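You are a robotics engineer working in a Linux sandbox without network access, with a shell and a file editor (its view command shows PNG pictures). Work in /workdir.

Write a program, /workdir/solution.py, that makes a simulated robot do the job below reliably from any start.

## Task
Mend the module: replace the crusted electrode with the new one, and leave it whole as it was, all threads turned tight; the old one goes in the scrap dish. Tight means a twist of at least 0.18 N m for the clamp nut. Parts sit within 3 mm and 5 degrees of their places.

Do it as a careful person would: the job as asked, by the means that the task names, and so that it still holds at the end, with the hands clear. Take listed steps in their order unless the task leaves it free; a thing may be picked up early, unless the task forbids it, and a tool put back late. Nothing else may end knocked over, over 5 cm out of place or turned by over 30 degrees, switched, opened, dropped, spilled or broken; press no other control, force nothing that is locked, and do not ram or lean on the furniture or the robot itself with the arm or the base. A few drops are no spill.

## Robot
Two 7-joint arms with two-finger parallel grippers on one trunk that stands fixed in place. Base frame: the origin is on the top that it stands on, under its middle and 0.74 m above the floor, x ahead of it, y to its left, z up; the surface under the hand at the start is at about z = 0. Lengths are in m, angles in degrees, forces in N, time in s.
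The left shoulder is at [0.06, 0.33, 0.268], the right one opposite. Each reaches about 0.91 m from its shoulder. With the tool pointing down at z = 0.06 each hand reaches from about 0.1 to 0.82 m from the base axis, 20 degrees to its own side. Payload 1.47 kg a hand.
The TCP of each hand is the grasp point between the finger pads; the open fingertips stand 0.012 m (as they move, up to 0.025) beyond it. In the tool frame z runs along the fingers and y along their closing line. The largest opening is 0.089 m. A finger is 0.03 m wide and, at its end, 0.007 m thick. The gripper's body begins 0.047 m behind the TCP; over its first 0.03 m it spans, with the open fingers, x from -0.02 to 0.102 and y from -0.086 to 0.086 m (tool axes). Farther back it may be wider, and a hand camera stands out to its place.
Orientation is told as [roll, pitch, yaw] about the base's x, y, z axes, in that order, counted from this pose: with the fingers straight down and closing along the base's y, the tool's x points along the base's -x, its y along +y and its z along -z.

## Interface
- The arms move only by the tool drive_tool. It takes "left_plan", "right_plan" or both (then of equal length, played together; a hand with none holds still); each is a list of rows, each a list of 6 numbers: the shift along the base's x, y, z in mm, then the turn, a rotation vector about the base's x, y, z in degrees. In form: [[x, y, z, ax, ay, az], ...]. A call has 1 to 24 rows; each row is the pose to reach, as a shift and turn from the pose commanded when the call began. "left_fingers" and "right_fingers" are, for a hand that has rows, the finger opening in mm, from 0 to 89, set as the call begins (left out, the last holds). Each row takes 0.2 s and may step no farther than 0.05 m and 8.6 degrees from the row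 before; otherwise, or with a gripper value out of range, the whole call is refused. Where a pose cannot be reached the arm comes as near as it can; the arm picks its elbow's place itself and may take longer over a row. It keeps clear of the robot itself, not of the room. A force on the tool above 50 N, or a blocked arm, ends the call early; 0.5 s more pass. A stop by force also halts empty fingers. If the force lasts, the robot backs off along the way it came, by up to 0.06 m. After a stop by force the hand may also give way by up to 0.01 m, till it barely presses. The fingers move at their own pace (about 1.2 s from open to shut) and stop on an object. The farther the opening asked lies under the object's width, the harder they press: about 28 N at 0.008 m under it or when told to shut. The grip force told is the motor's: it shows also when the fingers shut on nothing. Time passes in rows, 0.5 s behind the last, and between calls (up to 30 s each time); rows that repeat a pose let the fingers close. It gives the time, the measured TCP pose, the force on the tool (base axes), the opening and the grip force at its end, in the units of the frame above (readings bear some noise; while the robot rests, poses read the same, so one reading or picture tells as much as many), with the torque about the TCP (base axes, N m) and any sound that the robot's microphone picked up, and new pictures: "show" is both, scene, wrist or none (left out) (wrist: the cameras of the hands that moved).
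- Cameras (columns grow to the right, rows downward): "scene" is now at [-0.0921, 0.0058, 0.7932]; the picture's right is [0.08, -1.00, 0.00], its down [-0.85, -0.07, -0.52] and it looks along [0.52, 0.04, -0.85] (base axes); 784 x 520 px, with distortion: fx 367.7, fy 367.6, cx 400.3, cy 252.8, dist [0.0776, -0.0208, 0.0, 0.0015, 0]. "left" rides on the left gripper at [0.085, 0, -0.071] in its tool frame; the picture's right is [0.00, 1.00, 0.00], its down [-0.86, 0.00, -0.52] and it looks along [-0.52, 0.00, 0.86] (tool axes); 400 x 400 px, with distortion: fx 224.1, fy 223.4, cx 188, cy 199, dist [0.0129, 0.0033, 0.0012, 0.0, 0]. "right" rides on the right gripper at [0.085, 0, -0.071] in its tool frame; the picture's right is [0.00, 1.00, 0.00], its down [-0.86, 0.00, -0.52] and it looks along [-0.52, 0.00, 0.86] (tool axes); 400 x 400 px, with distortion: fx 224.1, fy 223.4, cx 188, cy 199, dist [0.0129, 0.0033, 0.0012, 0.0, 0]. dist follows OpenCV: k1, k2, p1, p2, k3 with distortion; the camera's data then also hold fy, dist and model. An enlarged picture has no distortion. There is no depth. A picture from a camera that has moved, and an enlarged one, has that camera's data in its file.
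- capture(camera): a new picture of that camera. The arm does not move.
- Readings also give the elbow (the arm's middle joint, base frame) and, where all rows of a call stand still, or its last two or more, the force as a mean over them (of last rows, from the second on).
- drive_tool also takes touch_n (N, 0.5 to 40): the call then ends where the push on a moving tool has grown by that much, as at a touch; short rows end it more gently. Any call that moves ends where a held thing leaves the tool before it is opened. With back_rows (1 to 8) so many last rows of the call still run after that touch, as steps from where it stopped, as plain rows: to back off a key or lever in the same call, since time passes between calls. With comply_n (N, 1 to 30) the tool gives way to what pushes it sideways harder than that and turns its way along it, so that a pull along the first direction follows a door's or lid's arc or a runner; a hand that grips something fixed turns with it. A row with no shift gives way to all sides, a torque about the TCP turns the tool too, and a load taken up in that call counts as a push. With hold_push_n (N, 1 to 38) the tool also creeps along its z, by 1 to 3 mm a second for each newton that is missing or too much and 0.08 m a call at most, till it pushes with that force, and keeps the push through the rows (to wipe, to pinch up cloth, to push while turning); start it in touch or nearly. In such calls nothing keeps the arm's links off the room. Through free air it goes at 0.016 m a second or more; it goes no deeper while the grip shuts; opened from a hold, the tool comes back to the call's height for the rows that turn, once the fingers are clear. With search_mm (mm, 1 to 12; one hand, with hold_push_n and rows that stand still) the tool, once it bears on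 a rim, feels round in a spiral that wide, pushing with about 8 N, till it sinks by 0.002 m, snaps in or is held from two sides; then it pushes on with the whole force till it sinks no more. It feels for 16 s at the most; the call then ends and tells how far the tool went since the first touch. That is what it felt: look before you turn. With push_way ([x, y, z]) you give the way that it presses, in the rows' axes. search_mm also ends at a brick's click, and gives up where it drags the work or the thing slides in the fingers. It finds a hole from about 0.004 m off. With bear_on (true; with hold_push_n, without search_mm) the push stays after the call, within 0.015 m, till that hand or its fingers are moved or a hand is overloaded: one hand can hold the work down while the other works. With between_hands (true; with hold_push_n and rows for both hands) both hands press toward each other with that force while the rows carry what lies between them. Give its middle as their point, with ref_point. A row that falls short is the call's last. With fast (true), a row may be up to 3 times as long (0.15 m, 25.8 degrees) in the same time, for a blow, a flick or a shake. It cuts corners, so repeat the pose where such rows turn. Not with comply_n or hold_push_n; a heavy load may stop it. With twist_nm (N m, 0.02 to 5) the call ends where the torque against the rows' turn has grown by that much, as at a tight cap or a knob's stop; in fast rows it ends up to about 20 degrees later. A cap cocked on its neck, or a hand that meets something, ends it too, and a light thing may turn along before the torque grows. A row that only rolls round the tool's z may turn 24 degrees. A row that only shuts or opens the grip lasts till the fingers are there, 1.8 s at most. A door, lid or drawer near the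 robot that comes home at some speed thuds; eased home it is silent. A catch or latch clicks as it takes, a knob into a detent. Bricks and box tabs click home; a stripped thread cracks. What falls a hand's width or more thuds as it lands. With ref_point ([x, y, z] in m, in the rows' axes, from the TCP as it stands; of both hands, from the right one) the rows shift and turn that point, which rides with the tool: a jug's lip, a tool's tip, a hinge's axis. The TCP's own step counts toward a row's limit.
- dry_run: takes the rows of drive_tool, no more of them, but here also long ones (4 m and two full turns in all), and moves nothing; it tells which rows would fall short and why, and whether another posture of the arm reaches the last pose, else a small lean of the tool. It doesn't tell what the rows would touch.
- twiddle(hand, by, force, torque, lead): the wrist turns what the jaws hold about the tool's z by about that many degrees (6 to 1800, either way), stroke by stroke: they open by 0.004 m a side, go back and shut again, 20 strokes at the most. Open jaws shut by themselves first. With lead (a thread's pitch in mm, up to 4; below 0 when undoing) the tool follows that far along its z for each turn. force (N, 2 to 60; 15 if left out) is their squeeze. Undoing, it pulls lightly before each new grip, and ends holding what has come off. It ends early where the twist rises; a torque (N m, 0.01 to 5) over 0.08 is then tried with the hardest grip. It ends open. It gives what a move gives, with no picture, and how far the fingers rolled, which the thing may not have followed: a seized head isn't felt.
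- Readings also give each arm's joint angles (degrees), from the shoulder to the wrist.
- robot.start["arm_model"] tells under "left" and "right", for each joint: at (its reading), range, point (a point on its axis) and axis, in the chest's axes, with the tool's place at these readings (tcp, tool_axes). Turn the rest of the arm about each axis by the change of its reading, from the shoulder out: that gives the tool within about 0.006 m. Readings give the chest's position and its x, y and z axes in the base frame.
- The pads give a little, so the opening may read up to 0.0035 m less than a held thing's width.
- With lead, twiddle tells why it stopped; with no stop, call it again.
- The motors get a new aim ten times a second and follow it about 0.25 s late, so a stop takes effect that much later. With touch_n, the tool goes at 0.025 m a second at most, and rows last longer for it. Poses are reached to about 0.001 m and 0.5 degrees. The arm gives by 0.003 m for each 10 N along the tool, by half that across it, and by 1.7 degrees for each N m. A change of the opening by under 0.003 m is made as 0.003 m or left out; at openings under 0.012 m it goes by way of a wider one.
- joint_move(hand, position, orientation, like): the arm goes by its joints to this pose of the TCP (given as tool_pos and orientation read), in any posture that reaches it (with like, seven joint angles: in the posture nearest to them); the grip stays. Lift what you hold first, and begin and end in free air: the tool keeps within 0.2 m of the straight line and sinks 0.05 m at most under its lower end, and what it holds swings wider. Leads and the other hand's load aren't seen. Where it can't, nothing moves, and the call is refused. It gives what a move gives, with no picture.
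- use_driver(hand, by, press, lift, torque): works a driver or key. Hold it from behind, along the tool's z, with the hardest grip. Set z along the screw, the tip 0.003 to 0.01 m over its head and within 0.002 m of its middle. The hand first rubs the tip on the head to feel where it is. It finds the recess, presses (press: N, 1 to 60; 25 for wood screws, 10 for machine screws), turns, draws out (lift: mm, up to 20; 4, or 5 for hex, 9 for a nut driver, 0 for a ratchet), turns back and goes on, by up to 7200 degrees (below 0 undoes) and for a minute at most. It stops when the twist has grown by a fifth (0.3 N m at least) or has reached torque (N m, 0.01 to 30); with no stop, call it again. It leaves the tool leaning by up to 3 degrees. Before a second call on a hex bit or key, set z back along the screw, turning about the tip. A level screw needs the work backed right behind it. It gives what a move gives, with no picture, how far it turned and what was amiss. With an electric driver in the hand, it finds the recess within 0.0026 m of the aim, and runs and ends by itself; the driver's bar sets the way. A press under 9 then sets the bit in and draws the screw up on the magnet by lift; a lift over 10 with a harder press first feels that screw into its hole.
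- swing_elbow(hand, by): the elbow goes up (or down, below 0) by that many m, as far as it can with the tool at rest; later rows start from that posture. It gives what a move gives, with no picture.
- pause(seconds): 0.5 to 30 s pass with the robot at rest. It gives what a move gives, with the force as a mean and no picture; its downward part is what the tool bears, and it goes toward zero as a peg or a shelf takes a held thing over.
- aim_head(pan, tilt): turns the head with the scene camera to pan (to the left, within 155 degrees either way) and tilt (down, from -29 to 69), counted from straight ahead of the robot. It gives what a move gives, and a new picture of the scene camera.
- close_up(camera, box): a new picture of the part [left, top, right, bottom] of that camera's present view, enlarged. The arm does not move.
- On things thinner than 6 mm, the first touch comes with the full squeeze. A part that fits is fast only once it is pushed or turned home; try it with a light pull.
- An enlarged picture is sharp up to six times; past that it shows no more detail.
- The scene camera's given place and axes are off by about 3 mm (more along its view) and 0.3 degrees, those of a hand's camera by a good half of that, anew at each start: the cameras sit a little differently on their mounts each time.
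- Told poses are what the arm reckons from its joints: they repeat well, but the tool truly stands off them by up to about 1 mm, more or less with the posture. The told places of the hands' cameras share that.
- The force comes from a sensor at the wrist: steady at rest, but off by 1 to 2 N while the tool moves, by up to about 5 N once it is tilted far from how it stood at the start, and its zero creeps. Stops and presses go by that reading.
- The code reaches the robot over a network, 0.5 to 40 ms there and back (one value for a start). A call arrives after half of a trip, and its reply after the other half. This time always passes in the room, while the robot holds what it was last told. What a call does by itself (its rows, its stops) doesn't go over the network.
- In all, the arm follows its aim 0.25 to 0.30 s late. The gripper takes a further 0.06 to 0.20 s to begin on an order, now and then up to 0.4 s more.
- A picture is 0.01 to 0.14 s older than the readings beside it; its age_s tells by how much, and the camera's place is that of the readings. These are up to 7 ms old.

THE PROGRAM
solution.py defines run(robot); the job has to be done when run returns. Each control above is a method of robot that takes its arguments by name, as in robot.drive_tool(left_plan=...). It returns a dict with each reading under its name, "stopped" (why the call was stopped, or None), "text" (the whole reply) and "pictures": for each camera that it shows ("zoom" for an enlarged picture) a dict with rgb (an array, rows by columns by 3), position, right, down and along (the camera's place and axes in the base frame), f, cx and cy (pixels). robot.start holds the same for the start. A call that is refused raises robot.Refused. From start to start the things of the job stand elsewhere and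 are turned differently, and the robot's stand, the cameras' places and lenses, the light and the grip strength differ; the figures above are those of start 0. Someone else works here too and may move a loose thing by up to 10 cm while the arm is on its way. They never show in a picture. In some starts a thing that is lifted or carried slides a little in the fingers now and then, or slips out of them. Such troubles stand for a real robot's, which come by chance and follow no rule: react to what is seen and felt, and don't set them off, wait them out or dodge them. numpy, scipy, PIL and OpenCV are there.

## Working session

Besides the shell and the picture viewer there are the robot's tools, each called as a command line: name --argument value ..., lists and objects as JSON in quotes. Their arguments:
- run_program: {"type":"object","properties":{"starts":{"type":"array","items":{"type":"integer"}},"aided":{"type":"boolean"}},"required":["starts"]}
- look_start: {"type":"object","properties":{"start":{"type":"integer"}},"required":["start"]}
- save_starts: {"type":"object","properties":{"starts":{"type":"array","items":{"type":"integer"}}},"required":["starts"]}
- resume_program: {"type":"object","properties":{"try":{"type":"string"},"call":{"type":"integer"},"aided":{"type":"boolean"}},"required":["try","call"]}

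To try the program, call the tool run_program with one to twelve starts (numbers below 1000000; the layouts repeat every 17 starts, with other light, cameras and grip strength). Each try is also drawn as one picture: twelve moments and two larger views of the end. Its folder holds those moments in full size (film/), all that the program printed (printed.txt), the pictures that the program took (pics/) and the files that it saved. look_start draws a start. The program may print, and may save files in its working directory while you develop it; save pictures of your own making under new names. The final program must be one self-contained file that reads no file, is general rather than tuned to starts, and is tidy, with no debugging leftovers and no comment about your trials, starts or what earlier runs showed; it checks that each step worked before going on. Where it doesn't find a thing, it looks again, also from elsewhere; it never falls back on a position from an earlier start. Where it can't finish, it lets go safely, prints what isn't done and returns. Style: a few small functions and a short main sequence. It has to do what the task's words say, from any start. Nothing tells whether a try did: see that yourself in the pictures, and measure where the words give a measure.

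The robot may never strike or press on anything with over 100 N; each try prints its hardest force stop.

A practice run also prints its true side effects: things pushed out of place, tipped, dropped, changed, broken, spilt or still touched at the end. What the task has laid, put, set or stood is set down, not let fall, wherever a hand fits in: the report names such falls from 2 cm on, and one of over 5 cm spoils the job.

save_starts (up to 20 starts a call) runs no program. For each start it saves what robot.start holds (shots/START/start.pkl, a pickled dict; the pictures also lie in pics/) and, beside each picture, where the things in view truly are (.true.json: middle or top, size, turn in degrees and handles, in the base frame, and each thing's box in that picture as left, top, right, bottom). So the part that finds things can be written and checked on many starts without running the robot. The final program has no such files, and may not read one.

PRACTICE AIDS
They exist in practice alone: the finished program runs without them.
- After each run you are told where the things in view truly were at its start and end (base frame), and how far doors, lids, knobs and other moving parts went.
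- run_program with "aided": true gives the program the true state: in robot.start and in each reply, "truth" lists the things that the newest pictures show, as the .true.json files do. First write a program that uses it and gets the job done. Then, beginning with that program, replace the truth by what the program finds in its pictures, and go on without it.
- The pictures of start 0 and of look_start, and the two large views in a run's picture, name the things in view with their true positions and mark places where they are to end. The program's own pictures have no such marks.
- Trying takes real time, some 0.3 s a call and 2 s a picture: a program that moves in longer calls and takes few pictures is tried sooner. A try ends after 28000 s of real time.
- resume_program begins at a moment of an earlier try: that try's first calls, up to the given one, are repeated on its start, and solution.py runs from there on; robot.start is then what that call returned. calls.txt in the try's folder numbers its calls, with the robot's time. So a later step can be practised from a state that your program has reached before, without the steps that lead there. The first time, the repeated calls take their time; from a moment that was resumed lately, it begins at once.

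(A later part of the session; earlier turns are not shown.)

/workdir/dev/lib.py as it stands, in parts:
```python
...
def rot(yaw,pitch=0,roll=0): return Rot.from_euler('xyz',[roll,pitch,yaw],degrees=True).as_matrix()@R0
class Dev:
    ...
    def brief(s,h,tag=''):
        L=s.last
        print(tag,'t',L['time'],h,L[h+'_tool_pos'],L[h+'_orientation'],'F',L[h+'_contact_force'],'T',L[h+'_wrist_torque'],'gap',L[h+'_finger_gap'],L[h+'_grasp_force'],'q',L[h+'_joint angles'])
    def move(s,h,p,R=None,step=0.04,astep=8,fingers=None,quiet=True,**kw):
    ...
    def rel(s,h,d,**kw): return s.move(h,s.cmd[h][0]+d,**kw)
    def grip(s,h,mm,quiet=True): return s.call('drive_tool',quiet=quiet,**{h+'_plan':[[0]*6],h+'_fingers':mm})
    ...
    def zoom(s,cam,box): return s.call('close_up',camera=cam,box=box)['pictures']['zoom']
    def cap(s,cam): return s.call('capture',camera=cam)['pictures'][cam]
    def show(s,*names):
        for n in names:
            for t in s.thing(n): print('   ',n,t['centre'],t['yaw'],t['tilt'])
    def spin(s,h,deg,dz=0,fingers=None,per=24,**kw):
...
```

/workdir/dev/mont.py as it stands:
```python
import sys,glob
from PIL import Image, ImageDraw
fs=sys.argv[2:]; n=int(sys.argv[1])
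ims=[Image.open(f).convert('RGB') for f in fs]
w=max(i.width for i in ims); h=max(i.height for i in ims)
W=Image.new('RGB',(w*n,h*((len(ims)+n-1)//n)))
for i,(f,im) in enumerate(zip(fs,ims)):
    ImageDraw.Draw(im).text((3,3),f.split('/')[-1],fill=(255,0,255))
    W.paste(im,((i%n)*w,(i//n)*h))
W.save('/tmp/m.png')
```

```bash
cd /workdir; R=$(ls -d runs/* | tail -1); cat $R/printed.txt; tail -3 runs/004_start0/calls.txt; python3 dev/mont.py 4 $(ls $R/pics/*zoom.png | sort)
```

```text
 t 232.3 left [0.3931, -0.0182, 0.1789] [1.0, -1.0, -102.5] F [-0.4, -1.0, 0.3] T [0.14, -0.06, 0.02] gap 0.0279 27.5 q [90.0, 6.1, -44.9, 120.5, 5.7, 53.9, 119.5]
 t 233.4 left [0.329, 0.0806, 0.1799] [0.2, -0.1, -103.1] F [-0.4, -0.9, -0.1] T [0.14, -0.03, 0.01] gap 0.0279 28.3 q [86.0, -22.1, -41.0, 141.8, -17.3, 56.2, 133.8]
 t 234.8 left [0.3293, 0.0801, 0.0453] [0.2, 0.0, -103.2] F [-0.1, -1.0, 0.5] T [0.16, -0.01, -0.01] gap 0.0279 27.9 q [89.3, 2.9, -45.8, 150.2, 4.3, 27.6, 116.6]
>> drive_tool {'touch_n': 3} left joints allow a turn about the tool's z of: [290.0, -100.0] | stopped in row 12 (left hand): the force on the tool changed by as much as was asked; the commanded pose now lies on the row's line, as far along as the tool got | stopped: stopped in row 12 (left hand): the force on the tool changed by as much as was asked; the commanded pose now lies on the row's line, as far along as the tool got
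 t 237.8 left [0.3303, 0.0794, 0.0254] [0.2, 0.0, -103.1] F [0.0, -0.6, 0.6] T [0.12, 0.0, 0.0] gap 0.0279 27.8 q [91.4, 8.9, -46.1, 149.8, 15.4, 24.5, 108.5]
    clamp nut [0.564, -0.058, 0.119] 167.0 0
    clamp nut [0.33, 0.079, 0.008] 168.0 0
 t 242.5 left [0.5639, -0.0579, 0.18] [-0.3, 0.0, -102.9] F [-0.2, -0.3, 0.4] T [0.04, -0.04, 0.0] gap 0.0449 0.0 q [64.5, 42.4, -41.5, 74.0, 27.8, 73.9, 100.1]
 t 245.2 left [0.5638, -0.0577, 0.18] [-0.3, 0.2, -3.2] F [-0.4, -0.8, -0.1] T [0.11, -0.03, 0.0] gap 0.0449 0.0 q [35.6, 35.3, 2.6, 75.7, -1.2, 69.0, -145.0]
 t 246.2 left [0.5641, -0.0579, 0.1392] [-0.4, 0.0, -3.0] F [0.0, -1.4, 0.1] T [0.2, -0.02, 0.0] gap 0.0356 0.0 q [35.4, 37.0, 2.9, 79.7, -1.6, 63.0, -144.5]
grip t 247.9 left [0.564, -0.0575, 0.1391] [-0.4, -0.2, -2.9] F [2.4, -1.5, 0.1] T [0.22, -0.06, 0.01] gap 0.0275 16.5 q [35.4, 36.9, 2.9, 80.0, -1.7, 62.8, -144.5]
>> drive_tool {} left joints allow a turn about the tool's z of: [360.0, -30.0] | stopped: None
turn t 251.3 left [0.5637, -0.0569, 0.1403] [0.0, 0.0, -42.6] F [0.0, 2.7, 0.3] T [0.09, 0.03, 0.0] gap 0.0273 15.3 q [72.4, 50.1, -54.2, 77.4, 40.7, 72.7, 153.7]
open t 252.4 left [0.5637, -0.0583, 0.1401] [-0.1, -0.1, -43.0] F [-0.2, -0.4, -0.1] T [0.05, -0.03, 0.0] gap 0.0363 0.1 q [72.2, 50.1, -54.0, 77.1, 40.6, 72.7, 153.6]
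back t 255.8 left [0.5631, -0.059, 0.1405] [-0.3, -0.2, -3.3] F [0.1, -0.9, 0.0] T [0.13, 0.03, 0.0] gap 0.0363 0.1 q [36.4, 36.8, 1.8, 79.8, -1.0, 63.1, -145.0]
grip t 257.5 left [0.5637, -0.0576, 0.1404] [-0.2, -0.2, -2.8] F [-0.1, -0.8, -0.1] T [0.14, 0.01, 0.0] gap 0.0275 16.8 q [36.4, 36.8, 1.6, 79.8, -0.9, 63.1, -144.7]
>> drive_tool {} left joints allow a turn about the tool's z of: [360.0, -30.0] | stopped: None
turn t 260.9 left [0.5642, -0.0574, 0.1416] [0.0, -0.1, -42.6] F [-0.8, 2.5, 2.4] T [0.07, -0.02, -0.02] gap 0.0275 16.3 q [72.3, 49.9, -54.1, 77.3, 40.5, 72.7, 153.8]
open t 262.3 left [0.5641, -0.0574, 0.1415] [0.0, -0.1, -42.5] F [-0.1, -0.5, 0.2] T [0.07, -0.01, 0.0] gap 0.0361 0.0 q [72.3, 49.9, -54.1, 77.3, 40.5, 72.7, 154.0]
back t 265.8 left [0.5637, -0.0581, 0.1408] [-0.2, -0.1, -3.1] F [-0.1, -0.4, -0.1] T [0.06, 0.0, 0.0] gap 0.0361 0.1 q [35.8, 36.9, 2.5, 79.5, -1.5, 63.4, -144.6]
grip t 267.6 left [0.5637, -0.0576, 0.1408] [-0.1, 0.0, -3.0] F [0.1, -0.3, 0.0] T [0.09, 0.02, -0.01] gap 0.0279 16.9 q [35.8, 37.0, 2.4, 79.5, -1.6, 63.5, -144.6]
>> drive_tool {} left joints allow a turn about the tool's z of: [360.0, -30.0] | stopped: None
turn t 270.9 left [0.5638, -0.0571, 0.142] [0.0, 0.0, -42.8] F [-0.4, 2.1, 0.5] T [0.08, 0.0, -0.02] gap 0.0279 16.6 q [71.8, 49.4, -53.1, 77.2, 39.5, 72.5, 154.1]
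open t 272.1 left [0.564, -0.0581, 0.1419] [0.0, 0.0, -42.8] F [-0.1, -0.8, 0.1] T [0.13, -0.01, -0.01] gap 0.0361 0.0 q [71.7, 49.5, -53.0, 77.0, 39.5, 72.6, 154.2]
back t 275.4 left [0.5636, -0.0576, 0.142] [-0.1, -0.1, -3.0] F [0.3, -0.4, 0.5] T [0.05, 0.06, 0.01] gap 0.0361 0.0 q [35.5, 36.8, 2.8, 79.5, -1.9, 63.5, -144.4]
grip t 277.4 left [0.5637, -0.0576, 0.1419] [-0.1, -0.1, -3.0] F [0.3, -0.7, 0.3] T [0.08, 0.06, 0.01] gap 0.0273 16.7 q [35.5, 36.9, 2.8, 79.4, -1.8, 63.6, -144.4]
>> drive_tool {} left joints allow a turn about the tool's z of: [360.0, -30.0] | stopped: None
turn t 280.7 left [0.564, -0.0573, 0.1432] [-0.1, 0.0, -42.7] F [-0.6, 2.1, 0.1] T [0.12, -0.02, -0.02] gap 0.0273 16.1 q [71.8, 49.5, -53.4, 77.1, 39.8, 72.7, 154.1]
open t 281.9 left [0.5639, -0.0582, 0.1428] [-0.1, 0.0, -43.0] F [0.1, -0.7, -0.4] T [0.11, 0.02, 0.0] gap 0.0363 0.1 q [71.7, 49.6, -53.2, 76.8, 39.7, 72.8, 154.0]
back t 285.2 left [0.5636, -0.0579, 0.1423] [0.0, -0.2, -3.0] F [-0.2, -1.1, -0.2] T [0.16, -0.02, 0.0] gap 0.0363 0.0 q [35.6, 36.9, 2.8, 79.4, -2.0, 63.6, -144.3]
grip t 287.2 left [0.5637, -0.0576, 0.1425] [0.1, -0.2, -3.0] F [-0.1, -0.6, -0.3] T [0.11, -0.02, 0.0] gap 0.0275 16.9 q [35.7, 36.8, 2.7, 79.4, -2.0, 63.6, -144.3]
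>> drive_tool {} left joints allow a turn about the tool's z of: [360.0, -30.0] | stopped: None
turn t 290.5 left [0.564, -0.0572, 0.1436] [-0.1, 0.0, -42.7] F [-0.9, 2.1, 0.6] T [0.14, -0.03, -0.02] gap 0.0275 16.2 q [71.8, 49.4, -53.3, 77.1, 39.7, 72.8, 154.2]
open t 291.7 left [0.5638, -0.0583, 0.1435] [-0.1, 0.0, -43.0] F [0.0, -0.6, 0.0] T [0.08, -0.01, 0.0] gap 0.0361 0.1 q [71.8, 49.4, -53.2, 76.9, 39.6, 72.8, 154.1]
back t 295.2 left [0.5642, -0.0583, 0.1437] [-0.2, -0.1, -2.9] F [-0.1, -0.8, -0.1] T [0.1, 0.0, 0.0] gap 0.0361 0.1 q [36.7, 36.9, 1.2, 79.2, -0.7, 63.8, -145.0]
grip t 296.9 left [0.5635, -0.0578, 0.1437] [-0.1, 0.0, -2.9] F [-1.5, 2.1, 0.7] T [0.07, -0.03, 0.0] gap 0.0279 16.5 q [36.7, 36.7, 1.1, 79.3, -0.7, 63.8, -144.9]
>> drive_tool {} left joints allow a turn about the tool's z of: [360.0, -30.0] | stopped: None
turn t 300.3 left [0.5638, -0.0569, 0.1447] [-0.1, -0.1, -42.8] F [-0.1, 2.5, -0.2] T [0.13, 0.03, -0.03] gap 0.0279 15.9 q [72.2, 49.6, -54.1, 77.1, 40.3, 73.1, 153.7]
pull t 301.1 left [0.5638, -0.0569, 0.1447] [-0.2, 0.0, -42.8] F [1.8, 1.4, -3.3] T [0.08, 0.03, -0.02] gap 0.0279 17.1 q [72.1, 49.6, -54.1, 77.0, 40.3, 73.2, 153.8]
open t 303.5 left [0.5639, -0.0579, 0.1446] [-0.3, 0.0, -42.7] F [-0.2, -0.6, -0.1] T [0.09, -0.03, 0.0] gap 0.0361 0.1 q [71.9, 49.7, -53.9, 76.7, 40.3, 73.3, 153.9]
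back t 306.9 left [0.5636, -0.0583, 0.1442] [-0.2, -0.2, -3.0] F [-0.2, -0.7, -0.3] T [0.1, -0.03, 0.0] gap 0.0361 0.1 q [36.4, 36.6, 1.7, 79.4, -1.1, 63.6, -144.8]
grip t 308.6 left [0.5638, -0.0577, 0.1442] [-0.1, -0.2, -3.0] F [0.1, -0.3, 0.1] T [0.11, -0.01, -0.02] gap 0.0273 16.9 q [36.4, 36.6, 1.6, 79.4, -1.2, 63.7, -144.8]
>> drive_tool {} left joints allow a turn about the tool's z of: [360.0, -30.0] | stopped: None
turn t 312.0 left [0.5637, -0.0577, 0.1455] [-0.1, -0.2, -42.6] F [0.5, 1.8, 0.5] T [0.23, -0.01, 0.0] gap 0.0273 16.0 q [72.4, 49.7, -54.3, 77.1, 40.5, 73.1, 153.9]
pull t 312.7 left [0.5638, -0.0574, 0.1472] [-0.1, -0.2, -42.9] F [1.0, 0.7, -0.2] T [0.12, 0.01, 0.0] gap 0.0273 16.4 q [72.3, 49.4, -54.3, 77.1, 40.3, 73.2, 153.7]
    clamp nut [0.564, -0.059, 0.127] -117.0 0
    clamp nut [0.33, 0.079, 0.008] 168.0 0
41 198.4 s close_up
42 231.5 s twiddle
43 231.5 s close_up
```

```bash
cd /workdir; tail -2 runs/005_start0/calls.txt; cat > dev/e4.py <<'E'
def run(robot):
    D=Dev(robot); h='left'
    c=np.array([0.4782,-0.039,0]); yaw=-12.7
    u=np.array([np.cos(np.radians(yaw)),np.sin(np.radians(yaw)),0]); v=np.array([-u[1],u[0],0])
    Y=yaw+180
    D.rel(h,[0,0,0.035]); D.spin(h,-150); D.brief(h)
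    D.move(h,[0.27,0.1,0.18],rot(Y))
    D.move(h,[0.27,0.1,0.04])
    D.rel(h,[0,0,-0.03],step=0.002,touch_n=3); D.brief(h)
    D.grip(h,45); D.rel(h,[0,0,0.17]); D.show('clamp nut')
    D.move(h,c+[0,0,0.2],rot(Y)); D.cap(h)
    D.move(h,c+[0,0,0.1265],fingers=36); D.brief(h); D.cap(h)
    D.grip(h,5); D.brief(h)
    D.rel(h,[0,0,0.02],step=0.004); D.brief(h); D.cap(h); D.zoom(h,[138,0,238,100]); D.zoom(h,[138,270,238,370]); D.show('clamp bar')
    D.rel(h,[0,0,0.04]); D.brief(h); D.cap(h)
    D.move(h,[0.4,0.26,0.19]); D.move(h,[0.4,0.26,0.04]);
    D.rel(h,[0,0,-0.03],step=0.002,touch_n=3); D.brief(h)
    D.grip(h,40); D.rel(h,[0,0,0.06]); D.cap(h); D.rel(h,[0,0,0.1]); D.cap(h); D.show('clamp bar')
    D.move(h,c+[0,0,0.2],rot(Y)); D.cap(h); D.zoom(h,[138,10,238,110]); D.zoom(h,[138,190,238,290])
    e=c+u*0.028
    D.move(h,e+[0,0,0.14]); D.cap(h); D.zoom(h,[130,150,250,270])
    D.move(h,e+[0,0,0.104]); D.brief(h); D.zoom(h,[110,170,270,330])
    D.grip(h,18); D.brief(h)
    for i in range(4):
        D.rel(h,[0,0,0.003]); D.brief(h)
    D.rel(h,[0,0,0.05],step=0.01); D.brief(h);D.zoom(h,[110,150,270,310]); D.show('crusted electrode','electrode module')
    d=np.array([0.226,-0.074,0])
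    D.move(h,d+[0,0,0.17]); D.cap(h)
    D.move(h,d+[0,0,0.07]); D.rel(h,[0,0,-0.03],step=0.002,touch_n=3); D.brief(h)
    D.grip(h,40); D.rel(h,[0,0,0.13]); D.cap(h); D.show('crusted electrode')
    D.move(h,e+[0,0,0.19]); D.move(h,e+[0,0,0.15]); D.cap(h); D.zoom(h,[130,120,250,240])
    D.move(h,e+[0,0,0.19]); D.spin(h,-90); D.move(h,e+[0,0,0.15]); D.cap(h); D.zoom(h,[130,120,250,240]); D.rel(h,[0,0,0.05])
    n=np.array([0.732,0.093,0])
    D.move(h,n+[0,0,0.19],rot(-27+90)); D.brief(h)
    for k in range(4):
        D.move(h,n+[0,0,0.19]); D.spin(h,90 if k else 0); D.move(h,n+[0,0,0.09]); D.brief(h); D.zoom(h,[130,130,250,250])
E
cat dev/lib.py dev/e4.py > solution.py
```

```text
81 312.7 s drive_tool
82 312.7 s close_up
```

resume_program --try "005_start0" --call 82 --aided true

```text
start 0: the program crashed; ended at 372 s after 62 calls; force stops 1, the hardest at 129 N; side effects: none; picture: runs/006_start0/film.png
truly, at the start (base frame, m): electrode module middle [0.478, -0.039, 0.061], turned 167.0 degrees; sodium electrode middle [0.533, -0.051, 0.076], turned 167.0 degrees; new electrode middle [0.732, 0.093, 0.023], turned -27.0 degrees; chloride electrode middle [0.478, -0.039, 0.076], turned 167.0 degrees; calcium electrode middle [0.451, -0.033, 0.076], turned 167.0 degrees; reference electrode middle [0.424, -0.027, 0.076], turned 167.0 degrees; clamp bar middle [0.478, -0.039, 0.105], turned 167.0 degrees; clamp nut middle [0.564, -0.058, 0.119], turned 167.0 degrees; clamp nut middle [0.392, -0.02, 0.119], turned 167.0 degrees; electrode cover middle [0.478, -0.039, 0.1], turned 167.0 degrees; crusted electrode middle [0.506, -0.045, 0.076], turned 167.0 degrees; dish top [0.226, -0.074, 0.004], turned 142.0 degrees; module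 leaflet middle [0.558, -0.283, 0.133], turned -166.0 degrees; scrap dish middle [0.226, -0.074, 0.013], turned 142.0 degrees
truly, at the end (base frame, m): electrode module middle [0.478, -0.039, 0.061], turned 167.0 degrees; sodium electrode middle [0.533, -0.051, 0.076], turned 167.0 degrees; new electrode middle [0.732, 0.093, 0.023], turned -27.0 degrees; chloride electrode middle [0.478, -0.039, 0.076], turned 167.0 degrees; calcium electrode middle [0.451, -0.033, 0.076], turned 167.0 degrees; reference electrode middle [0.424, -0.027, 0.076], turned 167.0 degrees; clamp bar middle [0.399, 0.257, 0.006], turned 168.0 degrees; clamp nut middle [0.27, 0.099, 0.008], turned 93.0 degrees; clamp nut middle [0.33, 0.079, 0.008], turned 168.0 degrees; electrode cover middle [0.48, 0.157, 0.055], turned 168.0 degrees; crusted electrode middle [0.226, -0.074, 0.027], turned 167.0 degrees; dish top [0.226, -0.075, 0.004], turned 142.0 degrees; module leaflet middle [0.558, -0.283, 0.133], turned -166.0 degrees
 26.8 q [64.2, 32.3, -28.9, 97.6, 18.2, 55.1, 15.9]
 t 349.9 left [0.506, -0.0451, 0.1095] [-0.3, -0.2, 167.4] F [0.2, 0.0, -0.1] T [0.02, 0.02, -0.02] gap 0.026 27.5 q [64.3, 32.1, -28.9, 97.4, 18.0, 55.5, 16.1]
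 t 350.7 left [0.5055, -0.0448, 0.1134] [-0.3, -0.2, 167.4] F [-0.1, -0.6, 0.0] T [0.1, -0.03, -0.02] gap 0.026 26.4 q [64.3, 31.7, -29.0, 97.3, 17.8, 55.9, 16.2]
 t 351.4 left [0.5053, -0.0447, 0.1165] [-0.3, -0.2, 167.4] F [-0.1, -0.5, -0.3] T [0.06, -0.03, -0.01] gap 0.026 27.1 q [64.4, 31.5, -29.1, 97.2, 17.6, 56.3, 16.3]
 t 353.0 left [0.5059, -0.0449, 0.1662] [-0.3, -0.2, 167.4] F [0.0, -0.8, -0.5] T [0.11, -0.01, -0.01] gap 0.026 27.4 q [65.9, 28.3, -31.6, 93.8, 16.0, 62.9, 17.3]
    crusted electrode [0.506, -0.046, 0.138] 167.0 0
    electrode module [0.478, -0.039, 0.061] 167.0 0
>> drive_tool {'touch_n': 3} left joints allow a turn about the tool's z of: [230.0, -160.0] | stops so far: 1, the hardest at 129 N | stopped in row 10 (left hand): the force on the tool changed by as much as was asked; the commanded pose now lies on the row's line, as far along as the tool got | stopped: stopped in row 10 (left hand): the force on the tool changed by as much as was asked; the commanded pose now lies on the row's line, as far along as the tool got
 t 358.9 left [0.2266, -0.0742, 0.0545] [-0.2, -0.3, 167.4] F [-0.2, -0.7, 0.7] T [0.05, 0.0, -0.01] gap 0.026 27.5 q [91.1, 12.4, -23.1, 135.1, 8.8, 34.1, 48.5]
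    crusted electrode [0.226, -0.074, 0.027] 167.0 0
 t 371.2 left [0.7184, 0.0857, 0.191] [0.0, 0.0, 63.7] F [-0.2, -0.6, 0.2] T [0.08, -0.02, 0.0] gap 0.04 0.1 q [22.9, 65.8, -13.9, 21.4, 12.7, 93.4, -98.3]
Traceback (most recent call last):
  File "solution.py", line 89, in run
    D.move(h,n+[0,0,0.19]); D.spin(h,90 if k else 0); D.move(h,n+[0,0,0.09]); D.brief(h); D.zoom(h,[130,130,250,250])
                            ~~~~~~^^^^^^^^^^^^^^^^^^
  File "solution.py", line 50, in spin
    r=s.call('drive_tool',**a,**kw)
  File "solution.py", line 9, in call
    r=getattr(s.r,name)(**kw)
Refused: the rows must be a list of 1 to 24 entries
```

```bash
cd /workdir; R=$(ls -d runs/* | tail -1); cut -c1-200 $R/printed.txt; python3 dev/mont.py 5 $(ls $R/pics/*zoom.png $R/pics/*left.png| sort | tail -22)
```

```text
 t 315.5 left [0.5639, -0.058, 0.1825] [0.1, 0.2, 167.0] F [0.0, -0.4, -0.2] T [0.05, 0.0, -0.02] gap 0.0273 16.5 q [58.3, 38.5, -30.5, 75.2, 19.5, 71.2, 14.1]
>> drive_tool {'touch_n': 3} left joints allow a turn about the tool's z of: [260.0, -130.0] | stopped in row 9 (left hand): the force on the tool changed by as much as was asked; the commanded pose n
 t 322.3 left [0.2708, 0.0988, 0.0276] [-0.1, 0.1, 167.1] F [0.0, -0.5, 0.6] T [0.08, -0.02, -0.01] gap 0.0273 16.3 q [78.7, -3.5, -32.1, 161.0, -5.2, 21.9, 38.6]
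    clamp nut [0.27, 0.099, 0.008] 93.0 0
    clamp nut [0.33, 0.079, 0.008] 168.0 0
 t 329.1 left [0.4774, -0.0384, 0.1264] [-0.1, 0.0, 167.6] F [0.4, -0.5, 0.0] T [0.06, 0.06, 0.0] gap 0.0356 0.1 q [68.7, 25.8, -31.1, 104.2, 15.9, 54.4, 18.4]
 t 331.2 left [0.4776, -0.0389, 0.1262] [-0.1, 0.1, 167.6] F [-0.5, 0.4, 0.9] T [0.11, 0.09, -0.08] gap 0.02 27.8 q [68.7, 25.9, -31.0, 104.0, 15.9, 54.4, 18.4]
 t 332.8 left [0.4772, -0.0389, 0.1461] [-0.1, 0.0, 167.6] F [0.1, -0.5, -0.9] T [0.06, 0.03, -0.01] gap 0.02 27.9 q [68.9, 24.2, -31.4, 102.9, 14.6, 57.0, 19.3]
    clamp bar [0.478, -0.039, 0.125] 167.0 0
 t 333.8 left [0.4773, -0.0382, 0.187] [-0.1, 0.0, 167.6] F [0.1, -0.7, -1.4] T [0.09, 0.01, 0.0] gap 0.02 28.0 q [69.1, 21.3, -31.9, 99.8, 12.4, 62.5, 20.8]
>> drive_tool {} left joints allow a turn about the tool's z of: [220.0, -170.0] | stops so far: 1, the hardest at 129 N | stopped in row 4 (left hand): the force on the tool passed its limit at 129 N
>> drive_tool {'touch_n': 3} left joints allow a turn about the tool's z of: [220.0, -170.0] | stops so far: 1, the hardest at 129 N | stopped in row 3 (left hand): the force on the tool changed by as
 t 338.7 left [0.3982, 0.2582, 0.0564] [0.4, -0.6, 167.4] F [-0.5, -0.2, 0.0] T [-0.02, -0.01, -0.02] gap 0.02 27.7 q [65.5, -5.5, -55.0, 153.5, -8.1, 30.6, 5.1]
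    clamp bar [0.399, 0.257, 0.006] 168.0 0
 t 346.5 left [0.5055, -0.0453, 0.1039] [-0.2, -0.2, 167.4] F [-0.1, -0.6, -0.2] T [0.09, -0.01, 0.0] gap 0.0405 0.1 q [64.2, 32.6, -28.8, 97.7, 18.4, 54.8, 15.8]
 t 348.4 left [0.5056, -0.0449, 0.1037] [-0.3, -0.2, 167.4] F [0.1, -0.5, 0.2] T [0.1, 0.0, -0.01] gap 0.026 27.2 q [64.2, 32.6, -28.8, 97.7, 18.4, 54.8, 15.8]
 t 349.2 left [0.5057, -0.0452, 0.1067] [-0.3, -0.2, 167.4] F [0.1, -0.4, -0.5] T [0.08, 0.0, 0.0] gap 0.026 26.8 q [64.2, 32.3, -28.9, 97.6, 18.2, 55.1, 15.9]
 t 349.9 left [0.506, -0.0451, 0.1095] [-0.3, -0.2, 167.4] F [0.2, 0.0, -0.1] T [0.02, 0.02, -0.02] gap 0.026 27.5 q [64.3, 32.1, -28.9, 97.4, 18.0, 55.5, 16.1]
 t 350.7 left [0.5055, -0.0448, 0.1134] [-0.3, -0.2, 167.4] F [-0.1, -0.6, 0.0] T [0.1, -0.03, -0.02] gap 0.026 26.4 q [64.3, 31.7, -29.0, 97.3, 17.8, 55.9, 16.2]
 t 351.4 left [0.5053, -0.0447, 0.1165] [-0.3, -0.2, 167.4] F [-0.1, -0.5, -0.3] T [0.06, -0.03, -0.01] gap 0.026 27.1 q [64.4, 31.5, -29.1, 97.2, 17.6, 56.3, 16.3]
 t 353.0 left [0.5059, -0.0449, 0.1662] [-0.3, -0.2, 167.4] F [0.0, -0.8, -0.5] T [0.11, -0.01, -0.01] gap 0.026 27.4 q [65.9, 28.3, -31.6, 93.8, 16.0, 62.9, 17.3]
    crusted electrode [0.506, -0.046, 0.138] 167.0 0
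    electrode module [0.478, -0.039, 0.061] 167.0 0
>> drive_tool {'touch_n': 3} left joints allow a turn about the tool's z of: [230.0, -160.0] | stops so far: 1, the hardest at 129 N | stopped in row 10 (left hand): the force on the tool changed by a
 t 358.9 left [0.2266, -0.0742, 0.0545] [-0.2, -0.3, 167.4] F [-0.2, -0.7, 0.7] T [0.05, 0.0, -0.01] gap 0.026 27.5 q [91.1, 12.4, -23.1, 135.1, 8.8, 34.1, 48.5]
    crusted electrode [0.226, -0.074, 0.027] 167.0 0
 t 371.2 left [0.7184, 0.0857, 0.191] [0.0, 0.0, 63.7] F [-0.2, -0.6, 0.2] T [0.08, -0.02, 0.0] gap 0.04 0.1 q [22.9, 65.8, -13.9, 21.4, 12.7, 93.4, -98.3]
Traceback (most recent call last):
  File "solution.py", line 89, in run
    D.move(h,n+[0,0,0.19]); D.spin(h,90 if k else 0); D.move(h,n+[0,0,0.09]); D.brief(h); D.zoom(h,[130,130,250,250])
                            ~~~~~~^^^^^^^^^^^^^^^^^^
  File "solution.py", line 50, in spin
    r=s.call('drive_tool',**a,**kw)
  File "solution.py", line 9, in call
    r=getattr(s.r,name)(**kw)
Refused: the rows must be a list of 1 to 24 entries
```

View /tmp/m.png

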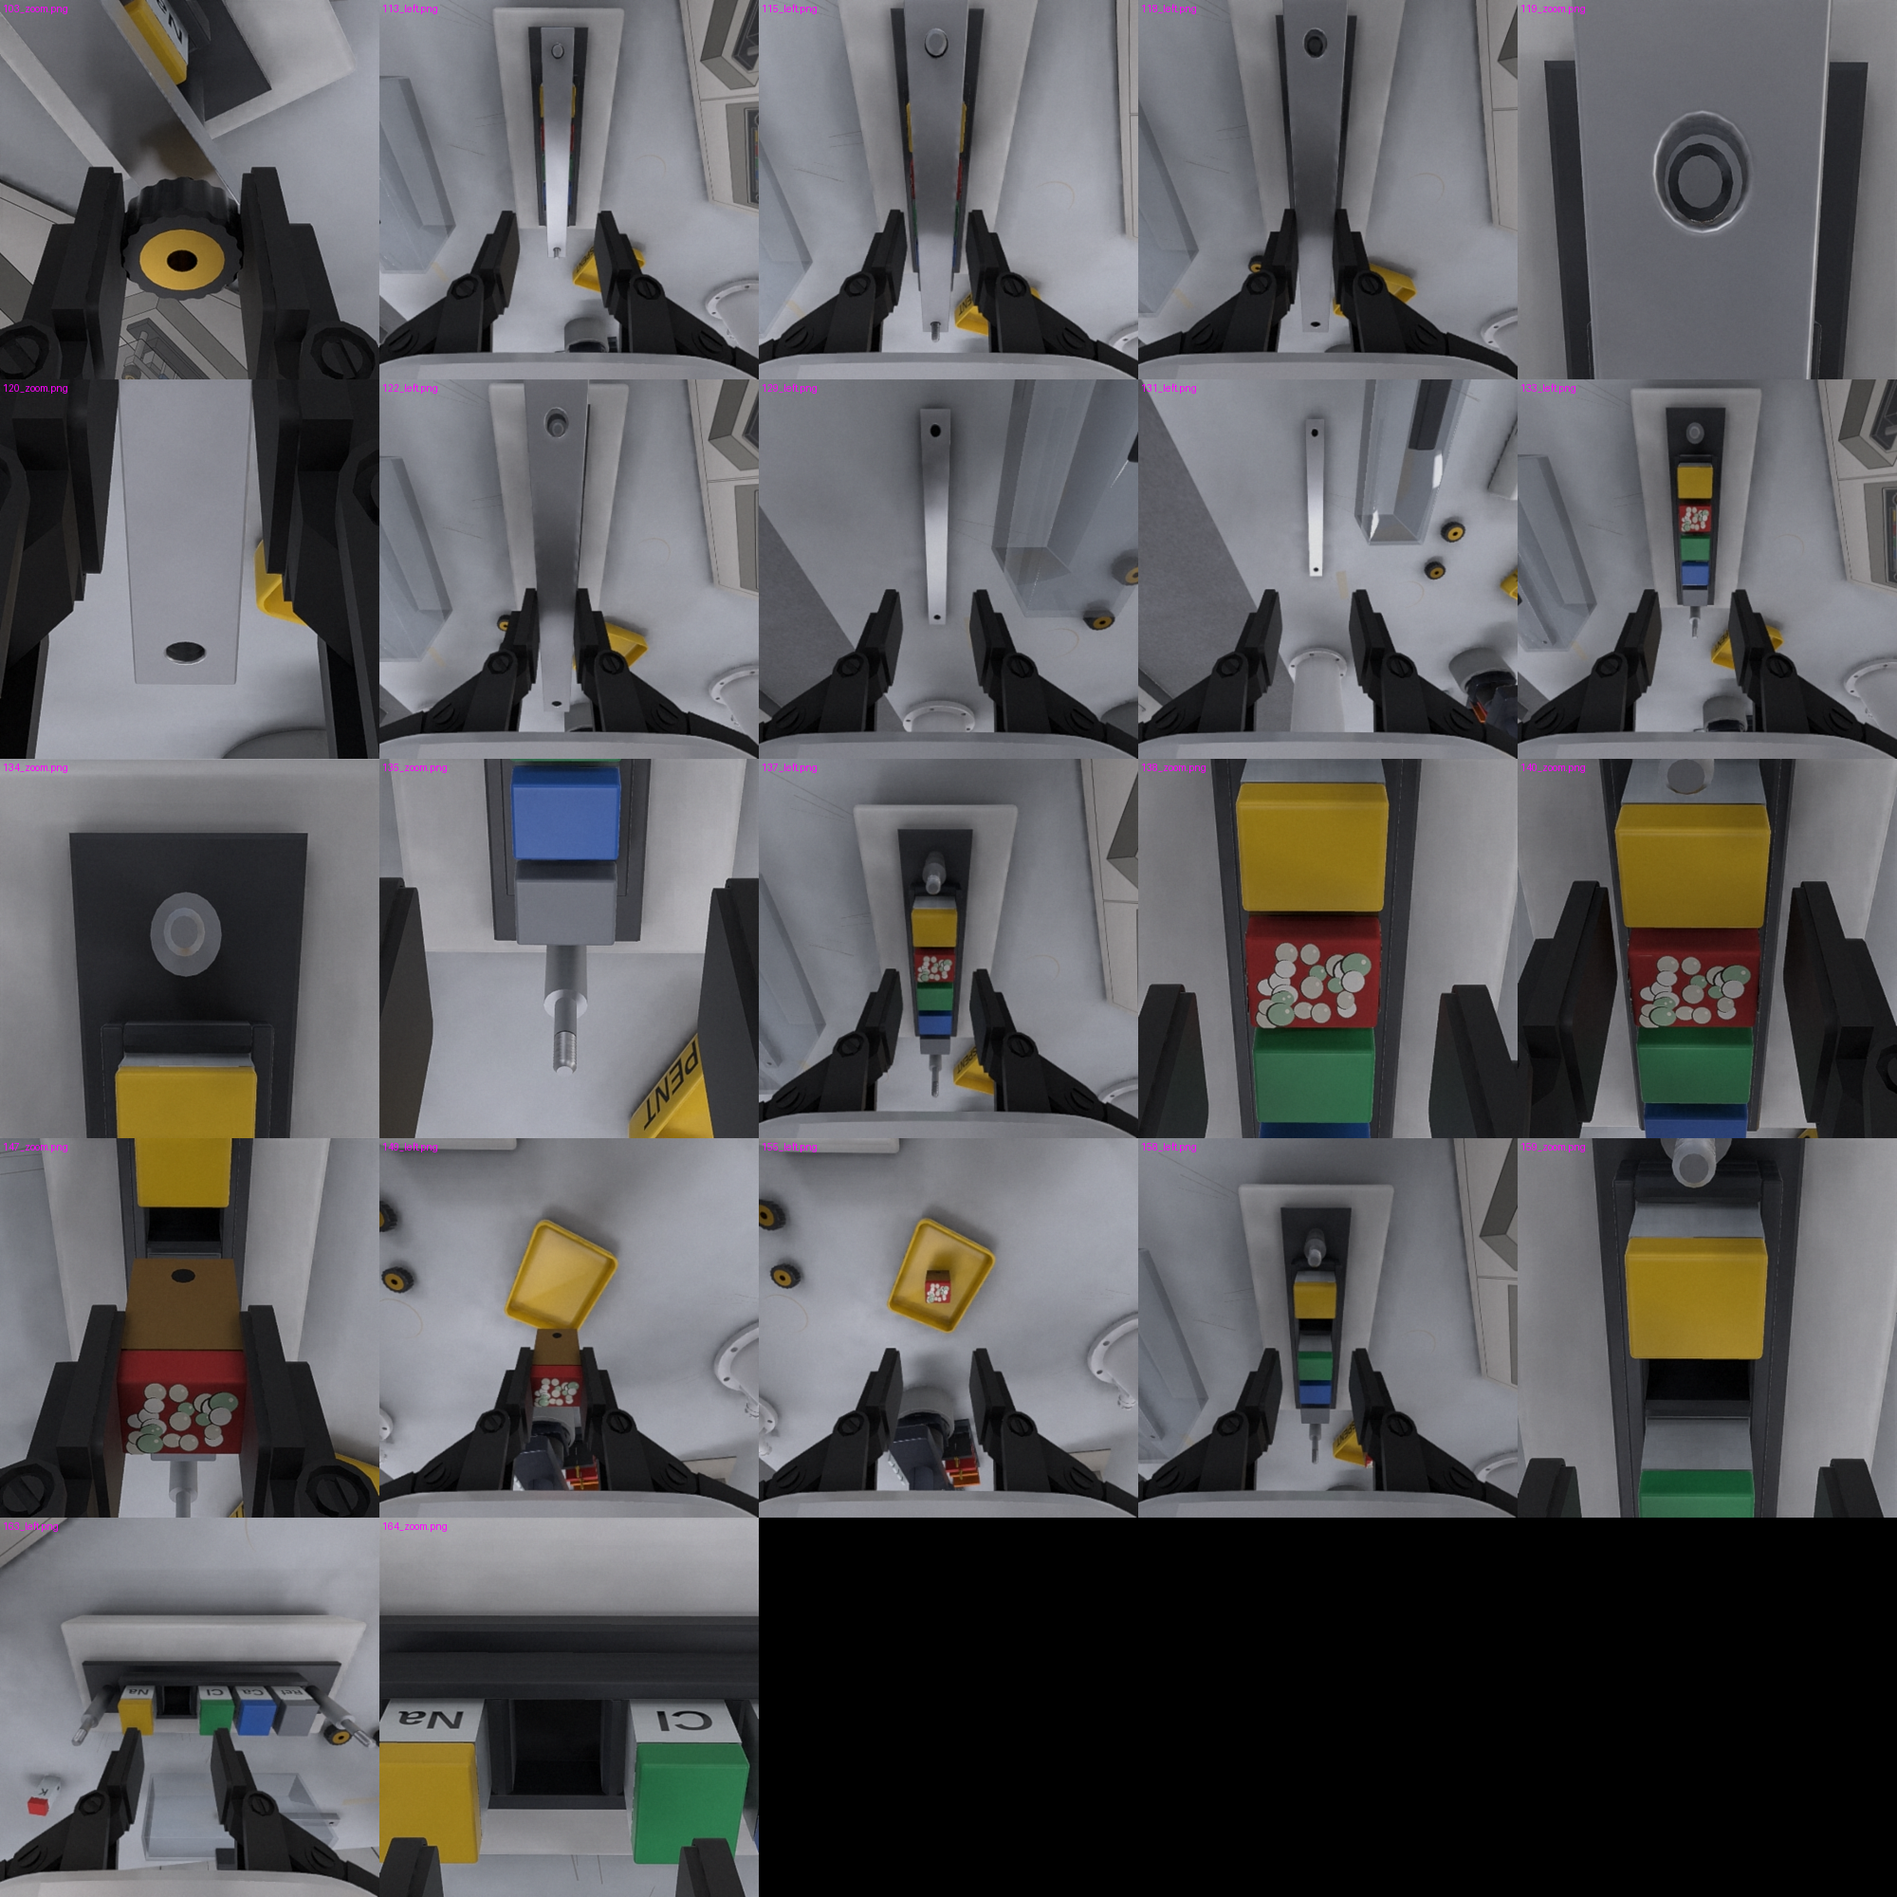

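save_starts --starts '[17,18,26,31,43,60,1000,1001]'

```text
shots/17: start.pkl, pics/000_scene.true.json, pics/000_right.true.json, pics/000_left.true.json
shots/18: start.pkl, pics/000_scene.true.json, pics/000_right.true.json, pics/000_left.true.json
shots/26: start.pkl, pics/000_scene.true.json, pics/000_right.true.json, pics/000_left.true.json
shots/31: start.pkl, pics/000_scene.true.json, pics/000_right.true.json, pics/000_left.true.json
shots/43: start.pkl, pics/000_scene.true.json, pics/000_right.true.json, pics/000_left.true.json
shots/60: start.pkl, pics/000_scene.true.json, pics/000_right.true.json, pics/000_left.true.json
shots/1000: start.pkl, pics/000_scene.true.json, pics/000_right.true.json, pics/000_left.true.json
shots/1001: start.pkl, pics/000_scene.true.json, pics/000_right.true.json, pics/000_left.true.json
```

```bash
cd /workdir; cat > /tmp/a.py <<'E'
import json,glob,pickle,numpy as np
for s in list(range(17))+[17,18,26,31,43,60,1000,1001]:
    d=pickle.load(open(f'shots/{s}/start.pkl','rb'))
    T={}
    for f in glob.glob(f'shots/{s}/pics/*.true.json'):
        for t in json.load(open(f))['things']: T[t['name']]=(t.get('centre',t.get('top'))[:2],t['yaw'])
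    p=d['pictures']
    print(s,s%17,d['left_tool_pos'],d['left_orientation'],d['right_tool_pos'],d['right_orientation'],d['head pan, tilt'],p['scene']['f'],p['left']['f'],T['electrode module'],T.get('new electrode'))
    if s<17: print('     ',np.round(d['left_joint angles']).astype(int),np.round(d['right_joint angles']).astype(int))
E
python3 /tmp/a.py
```

```text
0 0 [0.4393, 0.1472, 0.2892] [0.0, 0.0, 0.0] [0.3401, -0.1939, 0.3473] [0.0, 0.0, 0.0] [4.9, 58.7] 367.7 224.1 ([0.478, -0.039], 167.0) ([0.732, 0.093], -27.0)
      [  84  -19  -51  118  -15   74 -141] [  63  -37  -25  126  -15   88 -137]
1 1 [0.3827, 0.0841, 0.3268] [0.0, 0.0, 0.0] [0.326, -0.2167, 0.3764] [0.0, 0.0, 0.0] [-8.6, 47.6] 396.0 224.1 ([0.6, -0.156], 110.0) ([0.608, -0.347], 44.0)
      [  47  -14   -9  116   -2   79 -141] [  60  -40  -23  123  -15   94 -139]
2 2 [0.3946, 0.5049, 0.3079] [0.2, 0.0, 0.0] [0.4621, 0.0221, 0.3485] [0.0, 0.0, 0.0] [25.9, 56.9] 369.2 224.1 ([0.342, 0.414], 166.0) ([0.518, 0.438], -36.0)
      [-58 -22  26 123  10  77 144] [  33   12    9   83   -2   86 -138]
3 3 [0.4301, 0.1708, 0.3061] [0.0, 0.0, -0.1] [0.3573, -0.1602, 0.3668] [0.0, -0.1, 0.0] [10.5, 54.5] 333.2 224.1 ([0.585, -0.003], 148.0) ([0.745, 0.125], -98.0)
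      [  40  -15  -14  120   -4   75 -153] [  59  -28  -21  119  -10   88 -140]
4 4 [0.3608, 0.29, 0.3516] [0.0, 0.0, 0.0] [0.4624, -0.0221, 0.3057] [0.0, 0.0, 0.0] [5.0, 66.5] 320.1 224.1 ([0.209, 0.074], -142.0) ([0.189, 0.37], -36.0)
      [  47  -39  -26  126  -16   90 -154] [  29    6    9   98   -1   77 -142]
5 5 [0.3673, 0.4656, 0.32] [0.0, 0.1, 0.1] [0.3913, 0.0252, 0.3709] [0.0, 0.0, 0.0] [39.4, 60.4] 311.6 224.1 ([0.387, 0.332], -152.0) ([0.221, 0.503], -107.0)
      [-57 -32  25 128  13  82 143] [  43    2    4   91    0   87 -133]
6 6 [0.2013, 0.7047, 0.3426] [0.0, 0.0, 0.0] [0.3882, 0.0502, 0.3215] [0.1, 0.0, 0.0] [6.8, 60.8] 354.7 224.1 ([0.361, 0.211], -120.0) ([0.534, 0.315], 70.0)
      [-90 -16  18 114   5  82 106] [  44    4    6   96    0   79 -130]
7 7 [0.3865, 0.2543, 0.3787] [0.0, 0.0, -0.1] [0.377, -0.1058, 0.3334] [0.0, 0.0, 0.0] [10.6, 58.9] 368.9 224.1 ([0.457, 0.087], 171.0) ([0.741, 0.162], -174.0)
      [  69  -37  -37  116  -22   95 -144] [  47  -18  -10  118   -3   80 -142]
8 8 [0.37, 0.5232, 0.3521] [0.0, 0.0, 0.0] [0.463, 0.0086, 0.285] [-0.1, 0.0, 0.0] [16.0, 63.2] 350.0 224.1 ([0.276, 0.19], -157.0) ([0.336, 0.394], -100.0)
      [-39 -22   6 118   2  84 146] [  31   10   10   96   -2   75 -139]
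9 9 [0.3789, 0.4399, 0.3508] [-0.1, 0.0, 0.0] [0.4626, 0.0004, 0.3509] [-0.1, 0.0, -0.1] [-0.7, 59.6] 342.2 224.1 ([0.279, 0.176], -102.0) None
      [-38 -28  14 122   7  85 154] [  29    9   11   86   -2   85 -139]
10 10 [0.3687, 0.1323, 0.3707] [0.1, 0.0, 0.0] [0.4121, -0.2106, 0.2804] [0.0, 0.0, 0.0] [4.9, 68.0] 387.9 224.1 ([0.237, 0.072], -127.0) ([0.01, -0.149], 4.0)
      [  61  -23  -22  114   -8   87 -139] [  79  -34  -48  128  -25   78 -138]
11 11 [0.3976, 0.3565, 0.3007] [-0.1, 0.0, 0.1] [0.391, 0.0171, 0.3808] [0.0, 0.0, 0.1] [-5.4, 65.7] 316.9 224.1 ([0.235, 0.104], -125.0) ([0.25, 0.305], 123.0)
      [  72  -55  -50  128  -39   94 -145] [  42    1    5   90    0   88 -134]
12 12 [0.3884, -0.0502, 0.2852] [0.0, 0.0, 0.0] [0.3683, -0.5247, 0.3043] [0.0, -0.2, 0.0] [-11.3, 66.0] 334.4 224.1 ([0.171, -0.092], -88.0) ([0.182, 0.113], 97.0)
      [  44    5    6  102    0   73 -130] [-59 -24  22 126   9  77 139]
13 13 [0.3821, 0.2617, 0.3436] [0.0, 0.1, 0.0] [0.3735, -0.1179, 0.3834] [0.0, 0.0, 0.0] [13.3, 53.2] 336.1 224.1 ([0.534, 0.06], 168.0) ([0.854, 0.133], 51.0)
      [  74  -44  -41  123  -27   92 -140] [  55  -19  -16  110   -5   89 -141]
14 14 [0.3876, 0.2537, 0.287] [-0.1, 0.0, 0.0] [0.3885, -0.0502, 0.3835] [0.0, 0.0, 0.0] [16.4, 60.5] 288.7 224.1 ([0.475, 0.149], -156.0) ([0.849, -0.05], -171.0)
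      [  62  -37  -38  132  -22   79 -145] [ -50   33  116   98  -30   96 -114]
15 15 [0.3276, 0.4221, 0.3756] [0.0, 0.0, 0.0] [0.388, 0.053, 0.3039] [0.0, 0.0, 0.0] [23.8, 62.3] 332.1 224.1 ([0.416, 0.22], -91.0) ([0.481, 0.434], 67.0)
      [-46 -39  17 125  10  93 148] [  44    5    6   99    0   76 -130]
16 16 [0.3823, 0.0838, 0.3185] [0.1, 0.1, 0.0] [0.3937, -0.2425, 0.31] [0.1, -0.1, -0.1] [-7.5, 59.2] 330.1 224.1 ([0.463, -0.09], 8.0) ([0.116, -0.159], -14.0)
      [  48  -14   -9  117   -2   78 -141] [  75  -41  -44  127  -27   85 -138]
17 0 [0.358, 0.1586, 0.3452] [0.0, 0.0, 0.0] [0.3496, -0.1758, 0.3661] [0.0, 0.1, 0.0] [-10.2, 58.5] 384.8 224.1 ([0.478, -0.039], 167.0) ([0.732, 0.094], -27.0)
18 1 [0.382, 0.087, 0.3333] [0.0, 0.0, 0.1] [0.3877, -0.253, 0.2973] [0.0, 0.0, 0.0] [-2.8, 48.7] 355.1 224.1 ([0.6, -0.156], 110.0) ([0.609, -0.346], 44.0)
26 9 [0.3322, 0.4504, 0.3625] [0.0, 0.0, 0.0] [0.4616, 0.0321, 0.3314] [0.0, 0.0, 0.0] [19.6, 62.7] 321.5 224.1 ([0.279, 0.176], -102.0) ([0.18, 0.341], -168.0)
31 14 [0.3673, 0.2816, 0.3136] [0.0, 0.0, 0.0] [0.4581, -0.0647, 0.3864] [0.0, 0.1, 0.1] [7.1, 57.4] 371.1 224.1 ([0.475, 0.149], -156.0) ([0.849, -0.05], -171.0)
43 9 [0.3936, 0.4655, 0.3546] [-0.3, -0.1, 0.1] [0.3916, 0.0141, 0.3703] [0.0, 0.0, -0.1] [16.7, 64.1] 400.6 224.1 ([0.279, 0.176], -102.0) None
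60 9 [0.4078, 0.5025, 0.3013] [0.0, 0.0, 0.0] [0.4629, 0.0095, 0.3479] [0.0, 0.0, 0.0] [5.5, 63.1] 358.0 224.1 ([0.279, 0.176], -102.0) None
1000 14 [0.3947, 0.2418, 0.3297] [0.0, 0.0, 0.0] [0.3146, -0.0607, 0.3797] [0.0, 0.0, -0.3] [8.5, 57.8] 307.6 224.1 ([0.475, 0.149], -156.0) ([0.849, -0.05], -171.0)
1001 15 [0.4088, 0.4936, 0.3049] [0.0, 0.0, 0.0] [0.3892, 0.0414, 0.3542] [0.0, 0.0, 0.1] [8.0, 61.2] 387.2 224.1 ([0.416, 0.22], -91.0) ([0.481, 0.434], 67.0)
```

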